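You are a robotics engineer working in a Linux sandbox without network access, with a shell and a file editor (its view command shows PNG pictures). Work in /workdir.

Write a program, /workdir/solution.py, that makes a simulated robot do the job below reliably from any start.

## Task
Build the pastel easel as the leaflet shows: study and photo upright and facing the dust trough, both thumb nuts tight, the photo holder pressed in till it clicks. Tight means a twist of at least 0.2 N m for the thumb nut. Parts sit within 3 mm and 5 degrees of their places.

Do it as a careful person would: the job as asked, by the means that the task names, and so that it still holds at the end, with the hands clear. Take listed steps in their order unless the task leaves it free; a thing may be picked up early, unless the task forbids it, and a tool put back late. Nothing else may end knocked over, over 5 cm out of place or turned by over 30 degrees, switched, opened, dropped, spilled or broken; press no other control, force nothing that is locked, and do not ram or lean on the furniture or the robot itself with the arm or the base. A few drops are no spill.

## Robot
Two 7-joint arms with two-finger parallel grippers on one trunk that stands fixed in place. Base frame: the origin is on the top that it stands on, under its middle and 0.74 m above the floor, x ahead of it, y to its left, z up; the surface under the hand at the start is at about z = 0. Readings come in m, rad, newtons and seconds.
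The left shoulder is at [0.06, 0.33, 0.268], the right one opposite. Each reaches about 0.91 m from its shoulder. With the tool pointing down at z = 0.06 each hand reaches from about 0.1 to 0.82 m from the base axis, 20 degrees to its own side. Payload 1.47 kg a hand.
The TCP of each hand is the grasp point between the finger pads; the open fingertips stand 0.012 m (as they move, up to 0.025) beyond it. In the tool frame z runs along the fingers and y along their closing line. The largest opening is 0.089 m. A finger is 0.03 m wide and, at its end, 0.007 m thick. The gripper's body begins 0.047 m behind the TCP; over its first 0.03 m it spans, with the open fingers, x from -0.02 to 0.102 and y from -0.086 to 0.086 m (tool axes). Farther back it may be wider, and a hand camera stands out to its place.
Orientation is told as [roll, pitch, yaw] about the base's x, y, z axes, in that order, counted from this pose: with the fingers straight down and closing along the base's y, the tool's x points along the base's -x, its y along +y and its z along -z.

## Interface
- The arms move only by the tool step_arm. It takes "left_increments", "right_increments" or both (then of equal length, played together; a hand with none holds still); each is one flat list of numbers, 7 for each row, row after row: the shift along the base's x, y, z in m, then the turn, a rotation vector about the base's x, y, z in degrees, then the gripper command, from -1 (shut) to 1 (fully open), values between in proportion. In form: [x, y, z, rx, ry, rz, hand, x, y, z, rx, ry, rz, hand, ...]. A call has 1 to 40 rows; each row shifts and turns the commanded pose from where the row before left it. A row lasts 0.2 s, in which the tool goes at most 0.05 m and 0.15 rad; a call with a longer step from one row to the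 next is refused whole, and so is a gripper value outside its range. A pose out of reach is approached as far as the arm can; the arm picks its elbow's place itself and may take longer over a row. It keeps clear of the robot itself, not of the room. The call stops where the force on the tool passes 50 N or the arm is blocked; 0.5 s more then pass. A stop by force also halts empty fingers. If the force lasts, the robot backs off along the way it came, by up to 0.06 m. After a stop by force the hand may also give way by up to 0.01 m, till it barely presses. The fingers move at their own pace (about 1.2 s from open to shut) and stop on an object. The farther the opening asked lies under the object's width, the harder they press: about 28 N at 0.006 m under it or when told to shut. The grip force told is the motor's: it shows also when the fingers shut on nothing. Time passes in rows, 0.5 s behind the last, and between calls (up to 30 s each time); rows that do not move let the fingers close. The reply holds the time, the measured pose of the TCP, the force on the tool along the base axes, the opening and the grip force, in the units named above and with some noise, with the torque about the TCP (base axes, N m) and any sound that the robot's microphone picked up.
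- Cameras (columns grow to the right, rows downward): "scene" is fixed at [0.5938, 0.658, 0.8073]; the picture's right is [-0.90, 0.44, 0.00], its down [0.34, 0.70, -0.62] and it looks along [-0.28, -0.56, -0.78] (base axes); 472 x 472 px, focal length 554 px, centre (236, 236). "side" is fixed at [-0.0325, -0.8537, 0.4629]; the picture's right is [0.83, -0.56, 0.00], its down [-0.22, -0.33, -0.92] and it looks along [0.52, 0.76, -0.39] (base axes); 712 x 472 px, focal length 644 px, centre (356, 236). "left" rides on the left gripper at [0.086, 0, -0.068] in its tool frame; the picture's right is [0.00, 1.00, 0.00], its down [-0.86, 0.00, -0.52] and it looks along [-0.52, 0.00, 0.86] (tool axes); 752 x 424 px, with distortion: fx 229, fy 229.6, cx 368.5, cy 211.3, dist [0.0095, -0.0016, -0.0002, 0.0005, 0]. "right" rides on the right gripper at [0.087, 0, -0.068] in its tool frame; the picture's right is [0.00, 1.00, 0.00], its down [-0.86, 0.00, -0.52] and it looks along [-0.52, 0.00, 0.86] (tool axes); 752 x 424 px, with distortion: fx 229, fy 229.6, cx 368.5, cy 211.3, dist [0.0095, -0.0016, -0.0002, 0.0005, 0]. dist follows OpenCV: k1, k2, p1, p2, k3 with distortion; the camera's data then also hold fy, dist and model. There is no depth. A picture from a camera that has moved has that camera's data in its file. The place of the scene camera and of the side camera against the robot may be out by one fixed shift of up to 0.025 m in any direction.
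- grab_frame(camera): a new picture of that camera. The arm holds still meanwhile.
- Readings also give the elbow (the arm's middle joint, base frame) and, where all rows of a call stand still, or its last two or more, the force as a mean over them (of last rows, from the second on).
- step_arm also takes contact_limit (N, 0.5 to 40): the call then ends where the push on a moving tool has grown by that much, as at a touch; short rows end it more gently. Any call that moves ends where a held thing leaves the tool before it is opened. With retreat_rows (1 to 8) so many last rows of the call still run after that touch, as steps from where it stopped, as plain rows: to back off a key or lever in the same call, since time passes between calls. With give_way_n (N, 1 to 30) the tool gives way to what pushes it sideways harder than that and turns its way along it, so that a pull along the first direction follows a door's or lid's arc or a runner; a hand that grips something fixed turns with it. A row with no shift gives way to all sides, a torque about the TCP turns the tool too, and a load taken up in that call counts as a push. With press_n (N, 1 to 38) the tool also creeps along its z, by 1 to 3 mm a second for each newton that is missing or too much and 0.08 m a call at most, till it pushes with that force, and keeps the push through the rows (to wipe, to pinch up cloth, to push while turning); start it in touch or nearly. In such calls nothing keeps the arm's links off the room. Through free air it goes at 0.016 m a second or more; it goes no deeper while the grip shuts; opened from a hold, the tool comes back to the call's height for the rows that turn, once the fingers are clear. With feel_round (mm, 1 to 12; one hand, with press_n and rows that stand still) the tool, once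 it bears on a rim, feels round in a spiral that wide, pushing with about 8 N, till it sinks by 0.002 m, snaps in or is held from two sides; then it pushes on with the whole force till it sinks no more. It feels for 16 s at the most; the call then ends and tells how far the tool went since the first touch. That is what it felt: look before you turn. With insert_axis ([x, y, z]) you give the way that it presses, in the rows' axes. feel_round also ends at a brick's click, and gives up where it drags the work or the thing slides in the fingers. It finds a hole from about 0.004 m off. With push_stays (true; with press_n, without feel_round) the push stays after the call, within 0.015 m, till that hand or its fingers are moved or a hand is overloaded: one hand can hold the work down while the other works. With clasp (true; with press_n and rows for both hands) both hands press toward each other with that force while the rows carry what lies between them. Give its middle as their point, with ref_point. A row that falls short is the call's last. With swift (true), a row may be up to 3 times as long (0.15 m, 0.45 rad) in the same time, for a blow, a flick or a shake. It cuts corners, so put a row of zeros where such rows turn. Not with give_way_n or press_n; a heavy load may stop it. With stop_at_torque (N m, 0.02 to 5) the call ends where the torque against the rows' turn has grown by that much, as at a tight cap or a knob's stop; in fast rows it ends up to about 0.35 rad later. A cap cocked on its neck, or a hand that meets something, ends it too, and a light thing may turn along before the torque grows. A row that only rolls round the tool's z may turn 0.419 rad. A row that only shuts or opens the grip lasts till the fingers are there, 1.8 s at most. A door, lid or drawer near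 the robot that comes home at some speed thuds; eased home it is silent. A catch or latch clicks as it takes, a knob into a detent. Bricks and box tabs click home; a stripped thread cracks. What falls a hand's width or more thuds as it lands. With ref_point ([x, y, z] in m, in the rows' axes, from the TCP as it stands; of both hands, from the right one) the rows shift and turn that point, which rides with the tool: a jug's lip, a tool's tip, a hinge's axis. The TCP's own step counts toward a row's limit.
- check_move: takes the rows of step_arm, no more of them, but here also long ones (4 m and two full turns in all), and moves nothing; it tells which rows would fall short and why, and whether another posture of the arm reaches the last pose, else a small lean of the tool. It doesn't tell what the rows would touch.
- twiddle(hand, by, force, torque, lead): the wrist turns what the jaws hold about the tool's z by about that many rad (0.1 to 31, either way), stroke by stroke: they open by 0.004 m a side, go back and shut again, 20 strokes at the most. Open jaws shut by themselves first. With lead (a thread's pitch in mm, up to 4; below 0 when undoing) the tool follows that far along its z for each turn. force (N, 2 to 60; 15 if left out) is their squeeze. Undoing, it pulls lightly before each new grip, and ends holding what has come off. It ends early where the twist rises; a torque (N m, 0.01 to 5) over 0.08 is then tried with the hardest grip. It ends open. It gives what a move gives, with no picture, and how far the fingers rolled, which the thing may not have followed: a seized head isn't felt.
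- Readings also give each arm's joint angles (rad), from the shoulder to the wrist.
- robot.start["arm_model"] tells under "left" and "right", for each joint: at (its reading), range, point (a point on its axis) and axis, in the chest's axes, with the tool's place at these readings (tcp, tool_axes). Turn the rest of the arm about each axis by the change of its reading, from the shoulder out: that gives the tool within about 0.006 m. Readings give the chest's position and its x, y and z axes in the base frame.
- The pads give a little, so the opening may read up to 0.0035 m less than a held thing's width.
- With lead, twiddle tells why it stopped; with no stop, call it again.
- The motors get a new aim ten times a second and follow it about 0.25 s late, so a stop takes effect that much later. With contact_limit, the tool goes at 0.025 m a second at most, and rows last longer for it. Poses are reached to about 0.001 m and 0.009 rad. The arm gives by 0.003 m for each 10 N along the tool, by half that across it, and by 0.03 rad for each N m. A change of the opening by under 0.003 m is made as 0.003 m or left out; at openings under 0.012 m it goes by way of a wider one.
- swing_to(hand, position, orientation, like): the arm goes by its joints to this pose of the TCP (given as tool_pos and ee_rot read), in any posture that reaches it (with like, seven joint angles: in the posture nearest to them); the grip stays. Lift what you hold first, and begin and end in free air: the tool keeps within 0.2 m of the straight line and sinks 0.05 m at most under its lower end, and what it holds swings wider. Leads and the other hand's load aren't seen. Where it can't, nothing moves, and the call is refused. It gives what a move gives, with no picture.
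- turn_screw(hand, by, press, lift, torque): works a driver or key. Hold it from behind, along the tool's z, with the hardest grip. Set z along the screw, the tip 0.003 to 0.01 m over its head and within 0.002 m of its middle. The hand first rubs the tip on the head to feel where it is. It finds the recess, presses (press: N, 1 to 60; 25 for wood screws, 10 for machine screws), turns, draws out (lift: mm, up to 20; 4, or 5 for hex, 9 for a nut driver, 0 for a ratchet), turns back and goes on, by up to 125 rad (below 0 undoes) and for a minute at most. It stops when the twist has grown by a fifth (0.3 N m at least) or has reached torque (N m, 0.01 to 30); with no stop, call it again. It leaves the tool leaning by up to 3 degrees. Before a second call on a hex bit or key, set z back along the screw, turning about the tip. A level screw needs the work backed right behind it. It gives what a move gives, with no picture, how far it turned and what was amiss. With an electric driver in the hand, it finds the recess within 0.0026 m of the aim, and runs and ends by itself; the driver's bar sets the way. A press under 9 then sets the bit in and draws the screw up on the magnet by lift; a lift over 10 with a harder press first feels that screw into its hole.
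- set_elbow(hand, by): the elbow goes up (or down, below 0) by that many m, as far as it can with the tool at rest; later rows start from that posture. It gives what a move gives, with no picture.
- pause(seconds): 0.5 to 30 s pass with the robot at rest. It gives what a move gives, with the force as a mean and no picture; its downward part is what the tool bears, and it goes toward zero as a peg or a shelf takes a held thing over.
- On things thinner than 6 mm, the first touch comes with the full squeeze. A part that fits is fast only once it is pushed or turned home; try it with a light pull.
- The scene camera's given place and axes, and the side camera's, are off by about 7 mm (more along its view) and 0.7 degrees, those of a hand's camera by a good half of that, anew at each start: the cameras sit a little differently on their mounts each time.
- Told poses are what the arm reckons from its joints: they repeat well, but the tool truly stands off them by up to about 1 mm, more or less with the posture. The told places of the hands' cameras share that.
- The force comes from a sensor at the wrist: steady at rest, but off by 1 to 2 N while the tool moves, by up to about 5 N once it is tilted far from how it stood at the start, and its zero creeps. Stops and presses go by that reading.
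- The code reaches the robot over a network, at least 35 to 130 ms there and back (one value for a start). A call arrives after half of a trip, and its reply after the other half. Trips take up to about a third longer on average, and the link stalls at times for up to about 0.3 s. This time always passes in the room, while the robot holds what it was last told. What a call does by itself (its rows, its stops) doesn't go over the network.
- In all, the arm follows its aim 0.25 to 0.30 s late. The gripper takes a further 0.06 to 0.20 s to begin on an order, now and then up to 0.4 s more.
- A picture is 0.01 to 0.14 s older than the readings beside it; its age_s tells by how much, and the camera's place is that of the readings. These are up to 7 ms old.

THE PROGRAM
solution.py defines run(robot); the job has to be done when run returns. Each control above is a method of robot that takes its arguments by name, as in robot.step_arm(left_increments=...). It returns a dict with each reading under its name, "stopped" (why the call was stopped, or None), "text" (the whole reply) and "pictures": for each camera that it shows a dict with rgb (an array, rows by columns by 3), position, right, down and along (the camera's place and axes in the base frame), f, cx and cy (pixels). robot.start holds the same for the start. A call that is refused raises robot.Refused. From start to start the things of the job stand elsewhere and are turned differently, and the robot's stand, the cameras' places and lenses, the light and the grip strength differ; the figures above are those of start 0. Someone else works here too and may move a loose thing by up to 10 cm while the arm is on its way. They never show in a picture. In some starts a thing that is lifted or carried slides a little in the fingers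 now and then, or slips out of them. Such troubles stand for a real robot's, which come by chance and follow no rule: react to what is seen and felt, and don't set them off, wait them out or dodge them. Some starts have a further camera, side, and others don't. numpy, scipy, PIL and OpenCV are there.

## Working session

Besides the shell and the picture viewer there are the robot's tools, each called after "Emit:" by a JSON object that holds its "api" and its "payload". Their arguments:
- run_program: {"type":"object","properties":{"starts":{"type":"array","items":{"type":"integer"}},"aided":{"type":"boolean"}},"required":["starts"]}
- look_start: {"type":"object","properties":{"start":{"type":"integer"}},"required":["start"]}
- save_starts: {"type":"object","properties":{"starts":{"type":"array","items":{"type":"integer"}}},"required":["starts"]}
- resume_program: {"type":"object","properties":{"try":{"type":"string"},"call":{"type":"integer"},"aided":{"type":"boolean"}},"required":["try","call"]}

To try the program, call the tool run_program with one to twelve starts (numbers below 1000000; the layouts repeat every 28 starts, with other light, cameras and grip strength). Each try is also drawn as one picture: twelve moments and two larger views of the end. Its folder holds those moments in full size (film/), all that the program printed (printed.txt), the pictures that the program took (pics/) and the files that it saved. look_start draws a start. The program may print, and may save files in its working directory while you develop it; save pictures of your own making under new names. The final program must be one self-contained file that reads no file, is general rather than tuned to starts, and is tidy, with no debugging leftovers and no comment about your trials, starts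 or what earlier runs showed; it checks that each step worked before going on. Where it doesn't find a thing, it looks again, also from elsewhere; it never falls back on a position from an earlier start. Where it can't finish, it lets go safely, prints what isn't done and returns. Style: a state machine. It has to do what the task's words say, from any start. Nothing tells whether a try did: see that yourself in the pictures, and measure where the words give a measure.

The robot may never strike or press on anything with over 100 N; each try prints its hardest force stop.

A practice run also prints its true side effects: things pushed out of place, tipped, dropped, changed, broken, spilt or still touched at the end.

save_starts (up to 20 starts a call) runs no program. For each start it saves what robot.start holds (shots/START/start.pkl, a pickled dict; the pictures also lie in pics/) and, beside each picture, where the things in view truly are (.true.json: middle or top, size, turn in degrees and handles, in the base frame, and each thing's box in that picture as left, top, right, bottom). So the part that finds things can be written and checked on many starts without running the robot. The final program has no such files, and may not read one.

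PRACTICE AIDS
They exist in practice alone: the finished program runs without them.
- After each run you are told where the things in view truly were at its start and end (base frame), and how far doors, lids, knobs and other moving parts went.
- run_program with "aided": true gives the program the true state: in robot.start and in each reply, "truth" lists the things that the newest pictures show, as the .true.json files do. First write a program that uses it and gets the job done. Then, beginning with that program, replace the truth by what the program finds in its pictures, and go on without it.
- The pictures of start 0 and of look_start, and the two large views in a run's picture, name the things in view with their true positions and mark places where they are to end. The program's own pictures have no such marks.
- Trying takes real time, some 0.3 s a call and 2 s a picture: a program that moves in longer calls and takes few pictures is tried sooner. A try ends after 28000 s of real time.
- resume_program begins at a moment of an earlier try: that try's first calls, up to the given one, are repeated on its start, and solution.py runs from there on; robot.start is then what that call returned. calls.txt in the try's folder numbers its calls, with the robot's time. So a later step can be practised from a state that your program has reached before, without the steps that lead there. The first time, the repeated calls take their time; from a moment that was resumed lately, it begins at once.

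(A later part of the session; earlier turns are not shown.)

```bash
cd /workdir && cat src/h_job.py
```

```text
# ---------------------------------------------------------------- the job

AWKWARD = 5.5
MOST_SETBACKS, MOST_PLANS = 8, 30
SWING_HEIGHT = 0.45
GIVE = 0.3 * MM
NUT_TORQUE, NUT_LEAD = 0.3, 1.0
FEELS = [[(0.0, 0.0)] + [(-r * math.cos(a * DEG), r * math.sin(a * DEG)) for a in angles]
         for r, angles in ((1.3, (0, 180, 60, -60, 120, -120)), (2.4, (30, -30, 90, -90, 150, -150)), (2.8, (0, 60, -60, 180, 120, -120)))]
SURVEY = ((0.33, 0.0, 90), (0.33, 0.17, 90), (0.33, 0.36, 90), (0.52, 0.47, 180), (0.52, 0.28, 180), (0.52, 0.09, 180),
          (0.33, 0.1, 240), (0.33, 0.28, 250), (0.33, 0.47, 250))


def straight(a, b, step=0.025):
    count = 1 + int(apart(a, b)[0] / step)
    return [between(a, b, k / count) for k in range(count + 1)]


def way_in(step, grip, seat):
    """The tool's poses from free air down into a seat."""
    place = seat @ grip.slant @ grip.tool
    hover = raised(place, step.depth * MM + HOVER)
    return straight(hover @ shift(z=-grip.back), hover)[:-1] + straight(hover, place)


@dataclasses.dataclass
class Plan:
    arm: Arm
    grip: Grip
    seat: int
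    cost: float = math.inf

    @property
    def key(self):
        return self.arm.side, id(self.grip), self.seat


class Job:
    """The state machine: each state is a method that returns the next state, or raises a setback."""

    def __init__(self, robot):
        self.rig = Rig(robot)
        self.scene = Scene(self.rig)
        self.where, self.built = self.scene.where, self.scene.riders['base']
        self.steps, self.surveyed = list(STEPS), False
        self.active = None
        self.begin_step()

    def begin_step(self):
        self.choice = self.origin = None
        self.banned, self.missed, self.setbacks = set(), [], []
        self.plans = self.regrips = self.asides = 0

    def run(self, state=State.SURVEY):
        while state is not State.END:
            self.enter(state)
            try:
                state = getattr(self, state.name.lower())()
            except (Setback, self.rig.robot.Refused) as setback:
                self.note('SETBACK', state.name, setback)
                self.setbacks.append(setback)
                if isinstance(setback, NoWay) and self.choice:
                    self.banned.add(self.choice.key)
                hopeful = len(self.setbacks) <= MOST_SETBACKS
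                state = State.END if state is State.FINISH else State.RECOVER if hopeful else State.FINISH
        self.report()

    def report(self):
        if self.steps:
            print('Not done:', ', '.join(dict.fromkeys(step.part for step in self.steps)) + '.', 'Last setback:', self.setbacks[-1])
        else:
            print('The easel is built.')

    @property
    def step(self):
        return self.steps[0]

    @property
    def arm(self):
        return self.choice.arm

    @property
    def seat(self):
        return self.step.seats(self.where)[self.choice.seat]

    # ---- getting about

    def travel(self, arm, *goals):
        """Takes a hand over everything to the handiest of some poses, if need be by way of an easy posture.
        The other arm is parked first."""
        if self.active not in (None, arm):
            self.park(self.active)
        self.active = arm
        if not self.reach(arm, goals):
            self.unwind(arm)
            if not self.reach(arm, goals):
                raise NoWay('there is no way to the pose')

    def unwind(self, arm):
        """Takes a hand high over the table, where its arm can swing into the easy posture."""
        self.note('UNWIND', arm.joints)
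        home = hand_pose((0.38, 0.33 * arm.sign, SWING_HEIGHT), math.pi)
        if not self.reach(arm, [home]):
            arm.try_to(raised(arm.aim, max(0, SWING_HEIGHT - arm.aim[2, 3])))
        if arm.aim[2, 3] < TALLEST + 0.06:
            raise NoWay(f'the {arm.side} arm cannot rise')
        if norm(arm.joints - EASY_POSTURE) > 0.4:
            arm.swing(home)
        self.note('   unwound', arm.joints)

    def reach(self, arm, goals):
        skyline = self.scene.skyline()
        searches = [routes(arm, arm.aim, arm.joints, goal, skyline, arm.load) for goal in goals]
        for batch in itertools.zip_longest(*searches):
            for way, _ in sorted(filter(None, batch), key=lambda r: len(r[0]) + 5 * arm.chain.cramp(r[1])):
                if arm.can_follow(way):
                    arm.go(*way, still=2)
                    return True
        return False

    def send_either(self, goals):
        """Takes the hand at work to one of some poses or, if it can't get there, the other hand."""
        arm = self.active or self.rig.left
        try:
            self.travel(arm, *goals)
        except NoWay:
            self.travel(self.rig.other(arm), *goals)
        return self.active

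    def park(self, arm):
        self.travel(arm, *(hand_pose((0.3, 0.74 * arm.sign, 0.36), arm.sign * yaw * DEG) for yaw in (200, 290)))
        arm.raise_elbow()
        self.active = None

    def aloft(self, tool):
        """A pose of the hand at work, raised as far as it takes to stand over everything."""
        load = self.active.load if self.active else None
        return raised(tool, max(0, clear_heights([tool], self.scene.skyline(), load)[0] - tool[2, 3]))

    def lower(self, line, height, pace, limit):
        """Lowers the tool to a height over a pose, or till it touches; returns the height reached."""
        stopped = self.active.move(raised(line, height), pace=pace, contact_limit=limit, still=0)
        self.miss('touch' if stopped else 'free')
        return self.active.pose[2, 3] - line[2, 3]

    # ---- planning

    def plan(self):
        """Chooses how to take the next part; one that lies badly is first set down where there is room."""
        self.choice = None
        self.plans += 1
        if self.plans > MOST_PLANS:
            raise Setback(f'the {self.step.part} cannot be taken')
        if self.step.part not in self.where:
            return State.SEARCH
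        if self.active:
            self.active.raise_elbow()
        choice = self.best_plan(self.step, self.where[self.step.part])
        if choice.cost > AWKWARD and self.active:
            self.unwind(self.active)
            choice = self.best_plan(self.step, self.where[self.step.part])
        if choice.cost > AWKWARD and self.step.depth and self.asides < 3 and (self.step.push_fit or choice.cost == math.inf):
            aside = self.step_aside()
            detour = self.best_plan(aside, self.where[aside.part])
            if detour.cost + 3 < choice.cost:
                self.steps.insert(0, aside)
                choice = detour
        if choice.cost == math.inf:
            self.banned.clear()
            raise Setback(f'there is no way to hold the {self.step.part}')
        self.note('plan', self.step.part, round(choice.cost, 2), choice.arm.side, [g is choice.grip for g in self.step.grips].index(True), choice.seat)
        self.choice = choice
        return State.APPROACH

    def free_seats(self, step):
        """The part's seats that no part of its kind sits in, with their numbers."""
        twins = [where for name, where in self.where.items() if name != step.part and SHAPES[name] is SHAPES[step.part]]
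        return [(k, seat) for k, seat in enumerate(step.seats(self.where)) if all(apart(seat, twin)[0] > 0.02 for twin in twins)]

    def best_plan(self, step, where, good=0.0):
        """The hand, the grip and the seat with the most room round them, for a part that lies at where."""
        scene, name, seats = self.scene, step.part, self.free_seats(step)
        options, known = [], {}
        for grip in step.grips:
            hand, pick = hand_shape(round(grip.opening / MM)), where @ grip.tool
            cost = grip.cost + scene.crowding(hand, straight(raised(pick, 0.2), pick), [name]) if pick[2, 2] < -0.4 else math.inf
            cost += 5 * sum(apart(pick, missed)[0] < 0.012 and apart(pick, missed)[1] < 20 * DEG for missed in self.missed)
            for k, seat in seats if cost < math.inf else ():
                way = way_in(step, grip, seat)
                key = (np.round(way[-1], 3) + 0.0).tobytes()
                if key not in known:
                    known[key] = scene.crowding(hand, way, [name])
                options += [(cost + known[key] + 20 * max(0, 0.02 - arm.sign * pick[1, 3]), Plan(arm, grip, k), way)
                            for arm in self.rig.arms]
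        best, skyline, fetches = Plan(None, None, 0), scene.skyline(), {}
        for cost, option, way in sorted(options, key=lambda option: option[0]):
            if cost < best.cost - 0.3 and best.cost > good and option.key not in self.banned:
                arm, pick = option.arm, where @ option.grip.tool
                if option.key[:2] not in fetches:
                    fetches[option.key[:2]] = next(routes(arm, arm.aim, arm.joints, pick, skyline), None)
                option.cost = cost + self.strain(arm, fetches[option.key[:2]], way, skyline, Load(name, inv(option.grip.tool)))
                best = min(best, option, key=lambda plan: plan.cost)
        return best

    def strain(self, arm, fetch, way, skyline, load):
        """A cost for the postures of an arm that fetches a part and takes it along a way in."""
        carry = fetch and next(routes(arm, fetch[0][-1], fetch[1], way[0], skyline, load), None)
        enter = carry and arm.chain.follow(carry[1], way)
        if not enter:
            return math.inf
        return (len(fetch[0]) + len(carry[0])) / 200 + sum(
            arm.chain.cramp(joints) + self.scene.forearm_crowding(arm.chain.forearm(joints))
            for joints in (fetch[1], carry[1], enter[-1]))

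    def step_aside(self):
        """A step that sets the next part down on a free patch of the table or the base, lying so that it is easy to take."""
        name, scene, shape = self.step.part, self.scene, SHAPES[self.step.part]
        laid = settled(shape, self.where[name])
        easy = 3 + min((grip.cost for grip in self.step.grips if grip.back), default=0)
        patches = list(itertools.islice(scene.free_patches(shape.radius, apply(self.where[name], shape.middle)), 3))
        spots = []
        for patch in patches + [apply(self.where['base'], np.array([0, FORK_Y + 10, BASE_TOP]) * MM)]:
            turned = (shift(*patch) @ turn(Z, yaw * DEG) @ laid for yaw in (0, 180, 90, 270, 45, 225, 135, 315))
            free = (spot for spot in turned if scene.crowding(shape, [raised(spot, MM)], [name, 'base']) < 1)
            spots += itertools.islice((spot for spot in free if self.best_plan(self.step, spot, easy).cost < easy), 2)
        return Step(name, lambda _: spots, table_grips(shape, laid), 0)

    def feasible(self, pick):
        """Asks the robot whether it can take the part and bring it to its seat."""
        arm, grip = self.arm, self.choice.grip
        way, down = way_in(self.step, grip, self.seat), arm.chain.follow(arm.joints, [pick])
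        carries = routes(arm, pick, down[0], way[0], self.scene.skyline(), Load(self.step.part, inv(grip.tool))) if down else ()
        return any(arm.can_follow([pick] + carry + way) for carry, _ in carries)

    # ---- looking

    def survey(self):
        """Finds the kit's things, and whatever else stands on the table."""
        views = self.sweep()
        if not self.locate('base', views):
            raise Lost('the base is not to be seen')
        self.scene.map_clutter(views)
        for arm in reversed(self.rig.arms):
            self.calibrate(arm)
        if not self.locate('stand', views):
            raise Lost('the stand is not to be seen')
        for name in (*BATTENS, 'rest', 'holder'):
            self.locate(name, views)
        self.scene.map_clutter(views)
        self.surveyed = True
        self.begin_step()
        return State.PLAN

    def sweep(self):
        """Pictures of the whole table, from both hands; after each setback they look another way."""
        views, aside = [], (0, 20, -20)[len(self.setbacks) % 3]
        for arm in self.rig.arms:
            arm.grip = 1.0
            arm.go(raised(arm.aim, max(0, 0.33 - arm.aim[2, 3])), still=0)
        self.active = self.active or self.rig.right
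        for arm in self.rig.arms:
            for x, y, yaw in SURVEY:
                with contextlib.suppress(NoWay):
                    self.travel(arm, self.aloft(hand_pose((x, arm.sign * y, 0.33), arm.sign * (yaw + aside) * DEG)))
                    views.append(arm.look())
        self.show('survey', [], views)
        self.scene.tables.update(table_tones(views))
        return views

    def look_round(self, arm, point, height):
        """Pictures of a place from three sides."""
        views, bearing = [], arm.chain.polar(shift(*point))[0]
        for angle in (60, 180, 300):
            for x, aside in itertools.product((point[0], max(point[0], 0.3)), (0, -30, 30)):
                with contextlib.suppress(NoWay):
                    self.travel(arm, self.aloft(hand_pose((x, point[1], height), bearing + arm.sign * (angle + aside) * DEG)))
                    views.append(arm.look())
                    break
        return views

    def calibrate(self, arm):
        """Finds how the hand's camera sits, from three looks at the base."""
        views = self.look_round(arm, self.where['base'][:3, 3], 0.235)
        body = loose(BASE, self.where['base'], (8, 8, 0.02, 0.01, 0.01, 2))
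        fit([body], views, self.scene.bodies(['base']), (14, 14, 12, 10, 8, 6, 5, 4, 3, 2, 2, 2), calibrate=True)
        self.show('cal', [body], views)
        if len(views) < 2 or not body.seen:
            arm.mount.offset = np.zeros(6)
            raise Setback(f'the {arm.side} camera does not show the base')
        self.where['base'] = body.pose

    def locate(self, name, views, guesses=(), **window):
        """Looks for a thing in pictures, and believes in it if they show it clearly."""
        bodies = self.scene.find(name, views, guesses, **window)
        self.found(name, bodies, views)
        if bodies[name].seen:
            self.where.update((other, body.pose) for other, body in bodies.items())
        return bodies[name].seen

    def search(self):
        """Looks for the part, or with the part in hand for the base: first where it was last, then all over the table."""
        holding = self.active and self.active.load
        name = 'base' if holding else self.step.part
        guesses = [where for where in (self.where.get(name), None if holding else self.origin) if where is not None]
        if guesses and self.active:
            point = apply(guesses[0], SHAPES[name].middle)
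            self.active.grip = -1.0 if holding else 1.0
            views = self.look_round(self.active, point, 0.29)
            if views and self.relocate(name, views, guesses, corners=point[:2] + [[-0.2], [0.2]], pitch=2 * MM):
                return State.AIM if holding else State.PLAN
        if not holding:
            views = self.sweep()
            if self.relocate(name, views, guesses):
< truncated lines 316-426 >
...tep.part
        arm.set_gap(0)
        self.note('shut', arm.gap, arm.force, arm.read('grip_force'))
        if not max(grip.width - 3.5 * MM, 0.4 * grip.width) < arm.gap < grip.width + 2 * MM:
            raise Setback(f'the {name} is not between the fingers')
        seen, ideal = inv(arm.pose) @ self.scene.take(name), inv(grip.tool)
        middle = apply(inv(seen), Z * fingertip(grip.width) / 2)
        slip = apply(seen, middle) - apply(ideal, middle)
        taken = shift(slip[0], 0, slip[2]) @ ideal
        arm.load = Load(name, taken, arm.gap, taken)

    def let_go(self, where):
        self.arm.set_gap(self.choice.grip.opening)
        self.arm.load = None
        self.where[self.step.part] = where

    def lay_down(self, place, early=math.inf):
        """Lowers the part to a place and leaves it there, unless it meets something so much too early."""
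        arm = self.arm
        line = place @ inv(arm.load.where)
        self.travel(arm, raised(line, HOVER))
        if self.lower(line, -4 * MM, 3 * MM, 9 if SHAPES[arm.load.name] is POST else 5) > early:
            raise Setback(f'there is no room for the {self.step.part}')
        self.let_go(place)
        arm.go(raised(arm.aim, 0.06), pace=0.02, still=0)

    def set_down(self):
        """Puts the part on a free patch of the table."""
        self.lay_down(self.seat, 6 * MM * (1 + len(self.setbacks)))
        self.steps.pop(0)
        self.banned.clear()
        self.asides += 1
        return State.PLAN

    def put_back(self):
        """Lays a part that has slid back where it lay, to take it anew."""
        self.regrips += 1
        self.lay_down(self.origin)
        return State.APPROACH

    def square(self):
        """Stands a card that has slid on the front of the base, and grips it anew as it stands there."""
        arm, grip, name = self.arm, self.choice.grip, self.step.part
        self.regrips += 1
        spot = pose(self.seat[:3, :3], (self.where['base'] @ at(0, FORK_Y, BASE_TOP))[:3, 3])
        self.travel(arm, raised(spot @ grip.tool, HOVER))
        self.lower(spot @ grip.tool, -2 * MM, 3 * MM, 5)
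        for _ in range(2):
            self.let_go(spot)
            arm.go(spot @ grip.tool, pace=0.005, contact_limit=6)
            self.clamp()
            amounts, moves = slides(np.eye(4), np.arange(-25, 25, 0.3), 0, 0)
            taken, view = arm.load.taken, arm.look()
            best = (scan(Body(SHAPES[name], taken, held=True), view, moves @ taken) - 0.003 * np.abs(amounts[:, 0])).argmax()
            arm.load.where = arm.load.taken = moves[best] @ taken
            self.note('   squared', amounts[best])
            self.show(name, [Body(SHAPES[name], arm.load.taken, Freedom((1,) * 6), held=True)], [view])
            spot = arm.pose @ arm.load.taken
            if abs(amounts[best, 0]) < 2:
                break
        arm.go(raised(arm.aim, 0.03), pace=0.005, contact_limit=12)
        return State.AIM

    def gauge(self):
        """Sets the part down just beside its seat, which evens a long one out, to feel how far it has slid."""
        arm, load = self.arm, self.arm.load
        self.regrips += 1
        line = raised(self.seat @ self.choice.grip.slant, self.step.depth * MM) @ inv(load.taken)
        aside = unit(line[:3, 1] * [1, 1, 0])
        line = shift(*aside * math.copysign(6.5 * MM, -aside @ self.where['base'][:3, 1])) @ line
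        self.travel(arm, raised(line, HOVER))
        long = load.name in BATTENS
        if long:
            arm.go(raised(line, self.lower(line, -8 * MM, 1.5 * MM, 12) + 5 * MM), pace=0.005, still=2)
        felt = max(-MM, self.lower(line, -4 * MM, 1.5 * MM, 2))
        arm.go(raised(line, felt + 0.008), pace=0.005, still=2)
        amounts, poses, scores = self.ways_slid([arm.look()])
        points, rows = SHAPES[load.name].coarse, (line @ poses)[:, 2]
        sunk = apply(line @ load.taken, points)[:, 2].min() - (rows[:, :3] @ points.T).min(1) - rows[:, 3]
        doubts = (np.abs(amounts) > 0.1) @ (0.08, 0, 1 if long else 0.08)
        best = (scores - doubts - 0.05 * ((sunk - felt) / MM) ** 2).argmax()
        load.where = load.taken = poses[best]
        load.gauged = True
        self.note('   gauged', round(felt / MM, 1), amounts[best])
        return State.AIM

    # ---- putting it in

    def aim(self):
        """Brings the part over its seat, and measures the one against the other."""
        arm, step, grip = self.arm, self.step, self.choice.grip
        self.travel(arm, way_in(step, grip, self.seat)[0])
        views = []
        for height, options in ((HOVER, dict(pace=0.02)), (0.008, dict(pace=0.005, contact_limit=3))):
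            arm.go(raised(self.seat @ grip.slant, step.depth * MM + height) @ inv(arm.load.where), still=2, **options)
            views.append(arm.look())
            if self.has_slid(views):
                return step.if_slid
            part = self.held(views[-1])
            arm.load.where = part.pose
            if self.refine(self.easel(0.25), views[-1:], [part])['base'].gone:
                raise Lost('the base is not where it was')
        return State.GAUGE if step.gauged and not arm.load.gauged else State.INSERT

    def feel_in(self):
        """Feels for the way into the seat; returns the tool's pose for the part seated along it, and the height over that."""
        arm, step, seat = self.arm, self.step, self.seat
        depth, limit = step.depth * MM, step.force
        entered = depth - (3 * MM if step.push_fit else min(4.5 * MM, 0.6 * depth))
        aimed = seat @ self.choice.grip.slant @ inv(arm.load.where)
        for dx, dy in FEELS[len(self.setbacks) % len(FEELS)]:
            line = shift(*level(aimed)[:3, :2] @ (dx * MM, dy * MM)) @ aimed
            arm.go(raised(line, depth + 3 * MM), pace=0.01, still=2)
            free = arm.force
            self.miss(f'aim {dx:.1f} {dy:.1f}')
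            height = self.lower(line, entered - 2 * MM - limit * GIVE, MM, limit)
            if height > entered:
                arm.go(raised(line, depth + 3 * MM), pace=0.005, still=0)
            if step.if_slid is not State.GAUGE and self.has_slid([arm.look()]):
                break
            if height < entered:
                return line, height, free
        raise Setback(f'the {step.part} does not go in')

    def insert(self):
        """Lowers the part to its seat, yielding to what pushes it sideways."""
        arm = self.arm
        self.rig.clicked = False
        line, height, free = self.feel_in()
        if self.step.push_fit:
            arm.move(raised(line, height), still=0)
            return State.RELEASE
        jams = 0
        while jams < 5:
            goal = max(height - 0.04, 8 * MM) if height > 10 * MM else -4 * MM
            height = self.lower(line, goal, *((4 * MM, 5) if goal > 0 else (MM, 3)))
            if height < (6.5 if jams > 1 else 2.5) * MM:
                return State.SETTLE if self.choice.grip.slanting else State.RELEASE
            if height > goal + 1.5 * MM:
                jams += 1
                push = unit((arm.force - free) * [1, 1, 0]) * 0.8 * MM
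                height += 3 * MM
            else:
                arm.move(still=2)
                push = np.clip((arm.force - free) * [1, 1, 0] / 6.7, -1, 1) * MM
            self.note('    push', push / MM)
            line = shift(*push) @ line
            arm.go(raised(line, height), still=0)
        raise Setback(f'the {self.step.part} jams')

    def settle(self):
        """Draws the slanting trough against the front of its recess, so that it falls in flat."""
        arm = self.arm
        arm.go(raised(arm.aim, 1.5 * MM))
        arm.move(shift(*self.where['base'][:3, 1] * -5 * MM) @ arm.aim, pace=MM, contact_limit=2, still=0)
        self.miss('settled')
        return State.RELEASE

    def release(self):
        """Leaves the part in its seat."""
        self.let_go(self.seat)
        self.built.append(self.step.part)
        self.arm.go(raised(self.arm.aim, 0.01), way_in(self.step, self.choice.grip, self.seat)[0], pace=0.02, still=0)
        return self.step.then

    def over_nut(self, yaw, height=0.0):
        middle = apply(self.where[self.step.part], NUT.middle)
        return hand_pose(middle + Z * (fingertip(self.choice.grip.width) - 3.5 * MM + height), yaw)

    def hindrance(self, plan):
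        """A cost for twiddling a nut: the hand has no room to roll close to the other arm's shoulder."""
        cramped = self.rig.other(plan.arm).chain.polar(self.seat)[1] < 0.25
        return 4 * (plan.key in self.banned) + 2 * cramped + (plan.arm is not self.arm)

    def tighten(self):
        """Runs the nut down its stud till the twist reaches the torque."""
        name, grip = self.step.part, self.choice.grip
        self.choice = min((dataclasses.replace(self.choice, arm=arm) for arm in self.rig.arms), key=self.hindrance)
        arm = self.arm
        arm.set_gap(grip.opening)
        self.travel(arm, *(self.over_nut(yaw * DEG, 0.03) for yaw in range(0, 360, 45)))
        if self.refine(self.easel(0.25), [arm.look()])[name].gone and self.refine(self.easel(1.0), [arm.look()])[name].gone:
            raise self.missing()
        start = self.over_nut(arm.chain.polar(arm.aim)[3])
        arm.go(raised(start, 0.02), start, pace=0.005, contact_limit=6)
        left, run, stopped = self.where[name][2, 3] - self.seat[2, 3] + NUT_TRAVEL * MM, 0.0, ''
        while not stopped and run < left + 3 * MM:
            reply = self.rig.call('twiddle', hand=arm.side, by=31, force=15, torque=NUT_TORQUE, lead=NUT_LEAD)
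            self.note('twiddle', [t for t in reply['text'].split('\n') if not t.startswith(('left_', 'right_', 'chest'))], arm.pose[:3, 3] - start[:3, 3])
            rolled = sum(map(float, re.findall(r'fingers rolled: -?([\d.]+)', reply['text'])))
            run += rolled / (2 * math.pi) * NUT_LEAD * MM
            stopped = reply['stopped'] or ('' if rolled > 1 else 'the fingers do not roll')
        self.where[name] = raised(self.where[name], -min(run, left))
        arm.aim, arm.grip = arm.pose, 2 * arm.gap / FULL_GAP - 1
        arm.go(raised(arm.aim, 0.04), pace=0.02, still=0)
        self.note('TIGHT', stopped, round(run / MM, 1), round(left / MM, 1))
        if 'torque asked for' not in stopped or run < left - 3 * MM:
            raise (NoWay if 'no room' in stopped else Setback)(f'{name} is not tight on the rail')
        return State.CHECK

    def press(self):
        """Pushes the holder home with the shut fingertips, till it clicks. The push has to be straight, so each
        step makes up for how the arm bends sideways under it; a hard push also goes round a little."""
        top = self.where[self.step.part] @ shift(z=HOLDER.hi[2])
        arm = self.send_either([raised(top @ at(0, 0, 0, yaw) @ DOWN, fingertip(0) + 0.025) for yaw in (90, 270)])
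        home = raised(arm.aim, -0.025)
        arm.set_gap(0)
        arm.go(raised(home, 0.012), pace=0.005, contact_limit=5, still=2)
        free, aim = arm.force, arm.aim
        for k in range(40):
            push, off = (arm.force - free)[2], arm.pose[:3, 3] - home[:3, 3]
            self.note('   press', np.round(off / MM, 1), np.round(arm.force - free, 1))
            if self.rig.clicked or off[2] < -5 * MM:
                break
            wiggle = turn(Z, k)[:3, 0] * 1.2 * MM * (push > 33)
            aim = shift(*wiggle - off * [1, 1, 0]) @ raised(aim, -min(2, (42 - push) / 4) * MM)
            if arm.move(aim, still=2):
                break
        arm.go(raised(home, 0.025), pace=0.01, still=0)
        self.note('CLICKED', self.rig.clicked)
        if not self.rig.clicked:
            raise self.missing() if off[2] < -5 * MM else Setback('the holder does not click')
        return State.CHECK

    def missing(self):
        self.built.remove(self.step.part)
        return Lost(f'the {self.step.part} is not in its place')

    def check(self):
        """Looks at the easel from above its front and, if the part does not seem in place, from three sides.
        A nut that has run down tight or a holder that has clicked is in place, and must not be pulled at."""
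        name, frame = self.step.part, self.where['base'] @ at(0, 15, 320)
        for arm in self.rig.arms:
            arm.grip = 1.0
        arm = self.send_either([self.aloft(frame @ at(0, 0, 0, yaw) @ DOWN) for yaw in (90, 50, 130)])
        for again in (False, True):
            views = self.look_round(arm, self.seat[:3, 3], 0.3) if again else [arm.look()]
            body = self.refine(self.easel(1.0), views)[name]
            self.checked(name, body, raised(self.seat, -NUT_TRAVEL * MM * (name in NUTS)))
            off = norm(apply(body.pose, body.shape.middle) - apply(self.seat, body.shape.middle))
            if self.step.then is not State.CHECK or (body.seen and off < 3.5 * MM):
                self.steps.pop(0)
                self.begin_step()
                return State.PLAN if self.steps else State.FINISH
        raise self.missing()

    # ---- setbacks, and the end

    def recover(self):
        """Gets clear of things, and takes the step up again: with the part if it is still held, else by looking for it."""
        arm = self.active
        if arm and arm.holds():
            arm.try_to(raised(arm.aim, max(0, way_in(self.step, self.choice.grip, self.seat)[0][2, 3] - arm.aim[2, 3])),
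                       pace=0.005, contact_limit=15)
            arm.raise_elbow()
            if self.step.depth and isinstance(self.setbacks[-1], Lost):
                return State.SEARCH
            if self.step.depth:
                return State.PUT_BACK if self.step.push_fit and len(self.setbacks) % 3 == 2 else self.step.if_slid
            self.choice.seat = (self.choice.seat + 1) % len(self.step.seats(self.where))
            return State.SET_DOWN
        if arm and arm.load:
            self.where[arm.load.name] = arm.pose @ arm.load.where
            arm.load = None
        if arm:
            arm.set_gap(max(arm.gap, self.choice.grip.opening if self.choice else FULL_GAP))
            arm.try_to(raised(arm.aim, 0.03), pace=0.005)
            arm.raise_elbow()
        if not self.surveyed:
            return State.SURVEY
        if not self.step.depth:
            self.steps.pop(0)
        return self.step.then if self.step.part in self.built else State.SEARCH

    def finish(self):
        """Puts a part that is still held back where it was taken from, and takes the hand away."""
        arm = self.active
        if arm and arm.holds():
            with contextlib.suppress(Setback):
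                self.travel(arm, raised(self.origin @ inv(arm.load.where), HOVER))
            self.lower(arm.aim, -arm.aim[2, 3], 3 * MM, 4)
            arm.set_gap(arm.gap + 0.012)
            arm.go(raised(arm.aim, 0.06), pace=0.02)
        if arm:
            arm.load = None
            self.park(arm)
        return State.END


def run(robot):
    Job(robot).run()
```

```bash
cd /workdir && sed -n 314,430p src/h_job.py
```

```text
            views = self.sweep()
            if self.relocate(name, views, guesses):
                self.scene.map_clutter(views)
                return State.PLAN
        raise Lost(f'the {name} is not to be seen')

    def relocate(self, name, views, guesses, **window):
        """Finds a thing anew, after the base and the stand if the pictures show that those have moved."""
        for carrier, riders in self.scene.riders.items():
            bodies = self.scene.assembly(carrier, self.where[carrier], (3, 3, 0.02, 0.01, 0.01, 2), 0.1)
            best_fit([bodies], views, self.scene.bodies(bodies))
            if bodies[carrier].evidence.sum() < -10 and self.locate(carrier, views, **window) and name in riders:
                return True
        if name != 'base':
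            self.scene.take(name)
            guesses = guesses + [seat for _, seat in self.free_seats(self.step)]
        return self.locate(name, views, guesses, **window)

    def refine(self, bodies, views, others=(), reaches=(5, 4, 3, 3, 2, 2)):
        """Fits named bodies to pictures, and believes the result."""
        fit(list(bodies.values()), views, self.scene.bodies(bodies) + list(others), reaches)
        self.show(' '.join(bodies), list(bodies.values()), views)
        self.where.update((name, body.pose) for name, body in bodies.items())
        return bodies

    def easel(self, play):
        return self.scene.assembly('base', self.where['base'], (2, 2, 1, 0.15, 0.15, 1), play)

    def ways_slid(self, views):
        """The ways in which the part may have slid down and turned between the fingers: as amounts,
        as its poses in the hand, and how well the pictures suit each."""
        load, down = self.arm.load, -views[-1].tool[2, :3]
        shape, tip = SHAPES[load.name], fingertip(load.width)
        pads = shift(z=tip / 2) @ turn(Y, math.atan2(down[0], down[2]))
        deep = min(45, (tip - apply(load.taken, shape.coarse)[:, 2].min()) / MM)
        amounts, moves = slides(pads, np.arange(-2.4, 2.5, 0.8), np.arange(-1.6, deep, 0.8), np.arange(-20, 20.1, 0.5))
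        scores = np.mean([scan(Body(shape, load.taken, held=True), view, moves @ load.taken) for view in views], 0)
        return amounts, moves @ load.taken, scores - 0.004 * amounts[:, 0] ** 2 - 0.002 * np.abs(amounts[:, 2])

    def has_slid(self, views):
        """Whether the pictures show clearly that the part has slid; it takes more each time."""
        amounts, _, scores = self.ways_slid(views)
        gain = scores.max() - scores[(np.abs(amounts[:, 1:]) < (1.7, 1.1)).all(1)].max()
        self.note('   slide', amounts[scores.argmax()], f'gain {gain:.2f} of {scores.max():.2f}', 'SLID' * int(gain > 0.07 * (1 + self.regrips)))
        return gain > 0.07 * (1 + self.regrips)

    def held(self, view):
        """The part in the hand, fitted to a picture."""
        load = self.arm.load
        play = Freedom((0.5, 0.3, 0.4, 0.2, 0.25, 0.2), shift(z=fingertip(load.width) / 2))
        part = Body(SHAPES[load.name], load.taken, play, held=True)
        fit([part], [view], reaches=(3, 3, 2, 2))
        self.show(load.name, [part], [view])
        return part

    # ---- taking a part

    def approach(self):
        """Looks at the part from one side (at a fallen post from both, for its groove) and from right over the grip."""
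        arm, name = self.arm, self.step.part
        shape, pick = SHAPES[name], self.where[name] @ self.choice.grip.tool
        middle = apply(self.where[name], shape.middle)
        out = (middle - arm.chain.shoulder)[:2]
        x, y = arm.chain.shoulder[:2] + unit(out) * max(norm(out), 0.22)
        yaw = arm.chain.polar(pick)[3]
        arm.grip = 1.0
        views, in_stand = [], name in self.scene.riders['stand']
        sides = [self.aloft(hand_pose((x, y, pick[2, 3] + 0.09), yaw + s * 90 * DEG)) for s in (-1, 1)]
        for goals in (sides[:1], sides[1:]) if shape is POST and not in_stand else [sides]:
            with contextlib.suppress(NoWay):
                self.travel(arm, *goals)
                views.append(arm.look())
        self.travel(arm, self.aloft(raised(pick, 0.05)))
        views.append(arm.look())
        if name in BATTENS:
            free = loose(shape, self.where[name], (3, 3, 3, 0.05, 2.5, 3))
            fit([free], views, self.scene.bodies([name]), (7, 5, 4, 3, 2, 2))
            self.note('   pitch', round(free.pose[2, 0] / DEG, 2))
            if abs(free.pose[2, 0]) > (3 if shape is TROUGH else 1.1) * DEG:
                self.where[name] = free.pose
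        elif not in_stand:
            self.locate(name, views, [self.where[name]], corners=middle[:2] + [[-0.08], [0.08]], pitch=2 * MM)
            if not arm.near(raised(self.where[name] @ self.choice.grip.tool, arm.aim[2, 3] - pick[2, 3]), 0.02):
                return State.PLAN
        body = loose(shape, self.where[name], (3, 3, 0.5, 1.5, 1.5, 3)) if in_stand else resting(shape, self.where[name])
        self.refine({name: body}, views, reaches=(7, 5, 4, 3, 2, 2))
        if body.gone or not body.seen:
            raise Lost(f'the {name} is not where it was')
        return State.GRASP

    def grasp(self):
        arm, grip, name = self.arm, self.choice.grip, self.step.part
        pick = self.where[name] @ grip.tool
        if not self.feasible(pick):
            self.note('BANNED')
            self.banned.add(self.choice.key)
            return State.PLAN
        arm.set_gap(grip.opening)
        arm.go(raised(pick, arm.aim[2, 3] - pick[2, 3]), still=0)
        self.missed.append(pick)
        arm.go(pick, pace=0.005, contact_limit=6)
        self.origin = self.where[name]
        self.clamp()
        if arm.move(raised(arm.aim, 0.03), pace=0.005, contact_limit=12):
            arm.try_to(pick, pace=0.005, contact_limit=20)
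            self.let_go(self.origin)
            raise Setback(f'the {name} does not lift')
        self.missed.pop()
        return State.AIM if self.step.depth else State.SET_DOWN

    def clamp(self):
        """Shuts the fingers on the part, which turns it square to them."""
        arm, grip, name = self.arm, self.choice.grip, self.step.part
        arm.set_gap(0)
        self.note('shut', arm.gap, arm.force, arm.read('grip_force'))
        if not max(grip.width - 3.5 * MM, 0.4 * grip.width) < arm.gap < grip.width + 2 * MM:
            raise Setback(f'the {name} is not between the fingers')
```

```bash
cd /workdir && cat src/g_steps.py src/b_parts.py; cat t_plan52.py
```

```text
# ---------------------------------------------------------------- the leaflet's steps

State = enum.Enum('State', 'SURVEY PLAN APPROACH SEARCH GRASP SET_DOWN AIM PUT_BACK SQUARE GAUGE INSERT SETTLE '
                           'RELEASE TIGHTEN PRESS CHECK RECOVER FINISH END')


@dataclasses.dataclass
class Grip:
    """A way to hold a part: the tool's pose in the part's frame, the openings to hold and to come and go with,
    how far the hand backs along its fingers to leave, and how the part slants as it is set in."""
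    tool: np.ndarray
    width: float
    opening: float
    cost: float = 0.0
    back: float = 0.0
    slant: np.ndarray = dataclasses.field(default_factory=lambda: np.eye(4))

    @property
    def slanting(self):
        return self.slant[2, 2] < 1


def pinch(tip, width, yaws, room=7, cost=0.0, leans=(0,)):
    """Grips from above with the fingertips at tip, or higher by what a lean takes; in mm and degrees."""
    return [Grip(at(*tip, yaw) @ at(0, 0, FINGER_HALF * abs(math.sin(lean * DEG))) @ turn(Y, lean * DEG) @ DOWN
                 @ shift(z=-fingertip(width * MM)), width * MM, (width + 2 * room) * MM, cost + abs(lean) / 15)
            for yaw in yaws for lean in leans]


def table_grips(shape, where):
    """Grips across a part that lies flat on the table at where, just to set it down elsewhere; the more
    they lean, the more the fingertips' lower corner comes under its middle."""
    grips, size, leans = [], (shape.hi - shape.lo) / MM, (0, -6, 6, -20, 20, -40, 40)
    middle = apply(where, shape.middle) / MM
    for (axis, width), side, lean, off in itertools.product(zip(where[:3, :3].T, size), (-90, 90), leans, (0, -7, 7, -14, 14)):
        if abs(axis[2]) < 0.5 and width < 70:
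            yaw = math.atan2(axis[1], axis[0]) + side * DEG
            x = off * max(1, size.max() / 60) + FINGER_HALF * np.sign(lean) * (1 - abs(lean) / 45 - math.cos(lean * DEG))
            tip = middle[0] + x * math.cos(yaw), middle[1] + x * math.sin(yaw), max(2.5, 2 * middle[2] - 20)
            grips += pinch(tip, width, [yaw / DEG], 5, (off / 11) ** 2, [lean])
    return [dataclasses.replace(grip, tool=inv(where) @ grip.tool) for grip in grips]


def righting_grips(width, thickness, height, sides, yaws=(180,), cost=0.0):
    """Grips that lean half-way, to take a part that lies on its side and to set it in upright."""
    grips = []
    for side, lean, yaw in itertools.product(sides, (45, 60), yaws):
        out = max(0, FINGER_HALF * math.cos(lean * DEG) + 2 - thickness / 2)
        tip = at(0, 0, 0, side) @ at(0, out, height + (lean - 45) / 4, 90) @ turn(Y, lean * DEG)
        tool = tip @ at(0, 0, 0, yaw) @ DOWN @ shift(z=-fingertip(width * MM))
        grips.append(Grip(tool, width * MM, (width + 14) * MM, cost + (lean - 45) / 30, back=0.02))
    return grips


def trough_grips():
    """Grips on the trough's front wall; it is set down slanting, so that the hand leans away from the frame."""
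    grips = []
    for side, x, lean in itertools.product((0, 180), (0, -25, 25), (11, 15)):
        for grip in pinch((x, -14.5, 9), 3, (0, 180), room=5, cost=abs(x) / 10 + (lean - 11) / 8):
            slant = at(0, -14, 0) @ turn(X, lean * DEG) @ at(0, 16, 0)
            grips.append(dataclasses.replace(grip, tool=at(0, 0, 0, side) @ grip.tool, back=0.19,
                                             slant=at(0, 0, 0, side) @ slant @ at(0, 0, 0, side)))
    return grips


def bridge(where, kind, point):
    """The upright frame midway between a point (mm) of two like parts, facing as the base does."""
    a, b = (apply(where[f'{kind} {k}'], np.array(point) * MM) for k in (1, 2))
    along = (b - a) * np.sign((b - a) @ where['base'][:3, 0])
    return shift(*(a + b) / 2) @ turn(Z, math.atan2(along[1], along[0]))


def either_way(seat):
    return [seat, seat @ at(0, 0, 0, 180)]


def post_seats(where):
    return [where['base'] @ at(s * POST_X, FRAME_Y, POST_FOOT, 90 + 90 * s) for s in (-1, 1)]


def ledge_seats(where):
    return either_way(bridge(where, 'post', (9.5, 0, 169)) @ at(0, 0, BASE_TOP - POST_TOP))


def study_seats(where):
    return [bridge(where, 'post', (9.5, 0, 169)) @ at(0, 0, BASE_TOP + 28 - POST_TOP)]


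def rail_seats(where):
    return either_way(bridge(where, 'post', (0, 0, 196)) @ at(0, 0, POST_TOP - STUD_TOP))


def nut_seats(where):
    return [level(where['rail'] @ at(s * POST_X, 0, RAIL_TOP - POST_TOP)) @ at(0, 0, NUT_TRAVEL, yaw)
            for s in (-1, 1) for yaw in range(0, 360, 45)]


def holder_seats(where):
    return either_way(level(where['rail']) @ at(0, 0, 3))


def photo_seats(where):
    slot = level(where['holder'] @ at(0, 0, 18))
    return [max(either_way(slot), key=lambda seat: seat[:3, 0] @ where['base'][:3, 0])]


def trough_seats(where):
    return either_way(where['base'] @ at(0, TROUGH_Y, 25))


def fork_seats(where):
    return [seat for s in (-1, 1) for seat in either_way(where['base'] @ at(s * FORK_X, FORK_Y, 14))]


def stick_seats(where):
    return either_way(bridge(where, 'fork', (0, 0, 67)))


@dataclasses.dataclass
class Step:
    """One part to put in: its seats, its grips, how deep it goes in (mm), what follows once it is let go,
    what to do if it slides in the fingers, with how many newtons it is set in, and whether it is always
    gauged by touch, since pictures hardly show a small slide of it."""
    part: str
    seats: object
    grips: list
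    depth: float
    then: State = State.CHECK
    if_slid: State = State.GAUGE
    force: float = 2
    gauged: bool = False

    @property
    def push_fit(self):
        return self.then is State.PRESS


POSTS, NUTS, FORKS = ('post 1', 'post 2'), ('nut 1', 'nut 2'), ('fork 1', 'fork 2')
LEANS = (0, -15, 15)
POST_GRIPS = (pinch((0, 0, 131), 28, (0, 180), leans=LEANS) + pinch((0, 0, 131), 26, (90, 270), 5, 1, LEANS)
              + righting_grips(26, 28, 105, (0, 180), cost=3) + righting_grips(28, 26, 105, (90, 270), cost=3))
FORK_GRIPS = (pinch((0, 0, 34), 16, (90, 270), 6, leans=LEANS) + pinch((0, 0, 34), 26, (0, 180), 6, leans=LEANS)
              + righting_grips(16, 26, 48, (0, 180), cost=3) + righting_grips(26, 16, 48, (90, 270), cost=3))
STEPS = [
    *(Step(post, post_seats, POST_GRIPS, 20) for post in POSTS),
    Step('ledge', ledge_seats, pinch((24.5, 0, 7), 22, (0,), 6) + pinch((-24.5, 0, 7), 22, (180,), 6), 149, if_slid=State.PUT_BACK),
    Step('study', study_seats, pinch((-28, 0, 76), 5, (0,)) + pinch((28, 0, 76), 5, (180,)), 121, if_slid=State.SQUARE),
    Step('rail', rail_seats, pinch((-22, 0, 2.5), 28, (0,), 6) + pinch((22, 0, 2.5), 28, (180,), 6), 27, if_slid=State.PUT_BACK),
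    *(Step(nut, nut_seats, pinch((0, 0, 3.5), 26, range(0, 360, 45), 5, leans=LEANS), 6, State.TIGHTEN) for nut in NUTS),
    Step('holder', holder_seats, righting_grips(32, 16, 22, (0, 180), (0, 180)) + pinch((0, 0, 14), 32, (90, 270), cost=1),
         11, State.PRESS, force=14, gauged=True),
    Step('photo', photo_seats, pinch((0, 0, 28), 2, (0, 180)), 15, if_slid=State.SQUARE),
    Step('trough', trough_seats, trough_grips(), 5, if_slid=State.PUT_BACK, gauged=True),
    *(Step(fork, fork_seats, FORK_GRIPS, 16, force=6) for fork in FORKS),
    Step('stick', stick_seats, pinch((0, 0, -8), 12, (0, 180)) + pinch((0, 0, -3.5), 12, (0, 180), cost=2), 11,
         if_slid=State.PUT_BACK),
]


# ---------------------------------------------------------------- the kit (mm; z up from each thing's foot)

def span(middle, width):
    return middle - width / 2, middle + width / 2


BASE_TOP, REST_TOP, STAND_TOP = 30, 12, 26
POST_X, FRAME_Y, FORK_X, FORK_Y, TROUGH_Y = 102, 35, 125, -55, -8
POST_FOOT, POST_TOP, STUD_TOP, RAIL_TOP, NUT_TRAVEL = 10, 179, 206, 193, 7

BASE = Shape([block(300, 160, (0, BASE_TOP))],
             [block(span(s * POST_X, 17), span(FRAME_Y, 19), (6, BASE_TOP)) for s in (-1, 1)]
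             + [block(span(s * FORK_X, 11), span(FORK_Y, 19), (6, BASE_TOP)) for s in (-1, 1)]
             + [block(172, span(TROUGH_Y, 34), (25, BASE_TOP))])
POST = Shape([block(26, 28, (20, 169)), block(16, 18, (0, 20))], [block((6, 13), 6.2, (20, 169))], [(2, 169, 196, 2.9)])
LEDGE = Shape([block(177, 22, (0, 28)), block(190, 5, (0, 28))])
STUDY = Shape([block(190, 4.7, (0, 120))])
RAIL = Shape([block(244, 28, (0, 14))],
             [block(span(s * POST_X, 7.4), 7.4, (0, 14)) for s in (-1, 1)] + [block(10, 10, (0, 14))])
NUT = Shape(rods=[(2, 4.4, 14, 12.85), (2, 0, 4.4, 7)])
HOLDER = Shape([block(32, 16, (11, 33)), block(9, 9, (0, 11))], [block(32, 2.8, (18, 33))])
PHOTO = Shape([block(87, 2.2, (0, 60))])
TROUGH = Shape([block(170, 32, (0, 22))])
FORK = Shape([block(16, 26, (16, 72)), block(10, 18, (0, 16))], [block(16, 14, (61, 72))])
STICK = Shape(rods=[(0, -140, 140, 6)])
STAND = Shape([block(214, 180, (0, STAND_TOP))], [block(span(60, 11), span(-17.5, 11), (10, STAND_TOP))])
REST = Shape([block(210, span(s * 55, 18), (0, REST_TOP)) for s in (-1, 1)])

ARM_ERROR = 0.4 * MM
EDGE_ERROR = 0.8
LEAST_SUPPORT = 0.38
CLEAR_SUPPORT = {BASE: 0.42, STUDY: 0.3, NUT: 0.35, PHOTO: 0.4, FORK: 0.45}
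DOWN = pose(np.diag([-1.0, 1.0, -1.0]))
FULL_GAP = 0.0888
FINGER_HALF = 15.5


def fingertip(gap):
    """How far the fingertips stand beyond the TCP at an opening."""
    return -0.0301 + math.sqrt(0.055 ** 2 - (min(gap, FULL_GAP) / 2 - 0.0088) ** 2)


def both_sides(x, y, z):
    return [block(x, y, z), block(x, (-y[1], -y[0]), z)]


@functools.lru_cache(maxsize=None)
def finger_shape(gap_mm):
    """What the hand hides from its own camera (tool frame)."""
    g, tip = gap_mm / 2, fingertip(gap_mm * MM) / MM
    return Shape(both_sides(34, (g - 0.5, g + 10), (tip - 62, tip + 1.5))
                 + both_sides(30, (g + 2, g + 20), (tip - 62, tip - 22))
                 + both_sides(44, (g - 1, g + 44), (-100, tip - 48)) + [block(50, 120, (-100, -44))], seen=False)


@functools.lru_cache(maxsize=None)
def hand_shape(gap_mm):
    """The room that the hand takes (tool frame): fingers, knuckles, body, wrist, and what is mounted on it."""
    g, tip = gap_mm / 2, fingertip(gap_mm * MM) / MM
    knuckle_y, knuckle_z = np.interp(gap_mm, (0, 31, 89), (53, 67, 87)), np.interp(gap_mm, (0, 31, 89), (-38, -42, -66))
    return Shape(both_sides(31, (g, g + 7), (tip - 12, tip)) + both_sides(31, (g, g + 14), (tip - 30, tip - 12))
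                 + both_sides(31, (g, g + 22), (-50, tip - 30))
                 + both_sides(18, (g, (g + 22 + knuckle_y) / 2), (-80, tip - 40))
                 + both_sides(18, (g, knuckle_y), (knuckle_z - 20, knuckle_z + 10))
                 + [block((-24, 30), 106, (-85, -45)), block(72, 104, (-150, -85)), block(76, 110, (-182, -150)),
                    block(84, 84, (-290, -182)), block((-58, -30), 36, (-119, -80)),
                    block((72, 107), 30, (-96, -58)), block((35, 85), 12, (-126, -84))], seen=False)
from dry import *
job=Dry(Fake(24));job.rig.job=job;job.out=[];job.rig.reading=dict(job.rig.reading)
st=DevJob.restore(job,'runs/027_start52/states/0146_PLAN.pkl')
for a in job.rig.arms: put(a,job.saved['joints'][a.side],a.aim)
os.environ['ALL']='1';job.steps[:]=job.steps[:1];t=time.time()
job.run(State.PLAN);print(job.out,time.time()-t)
```

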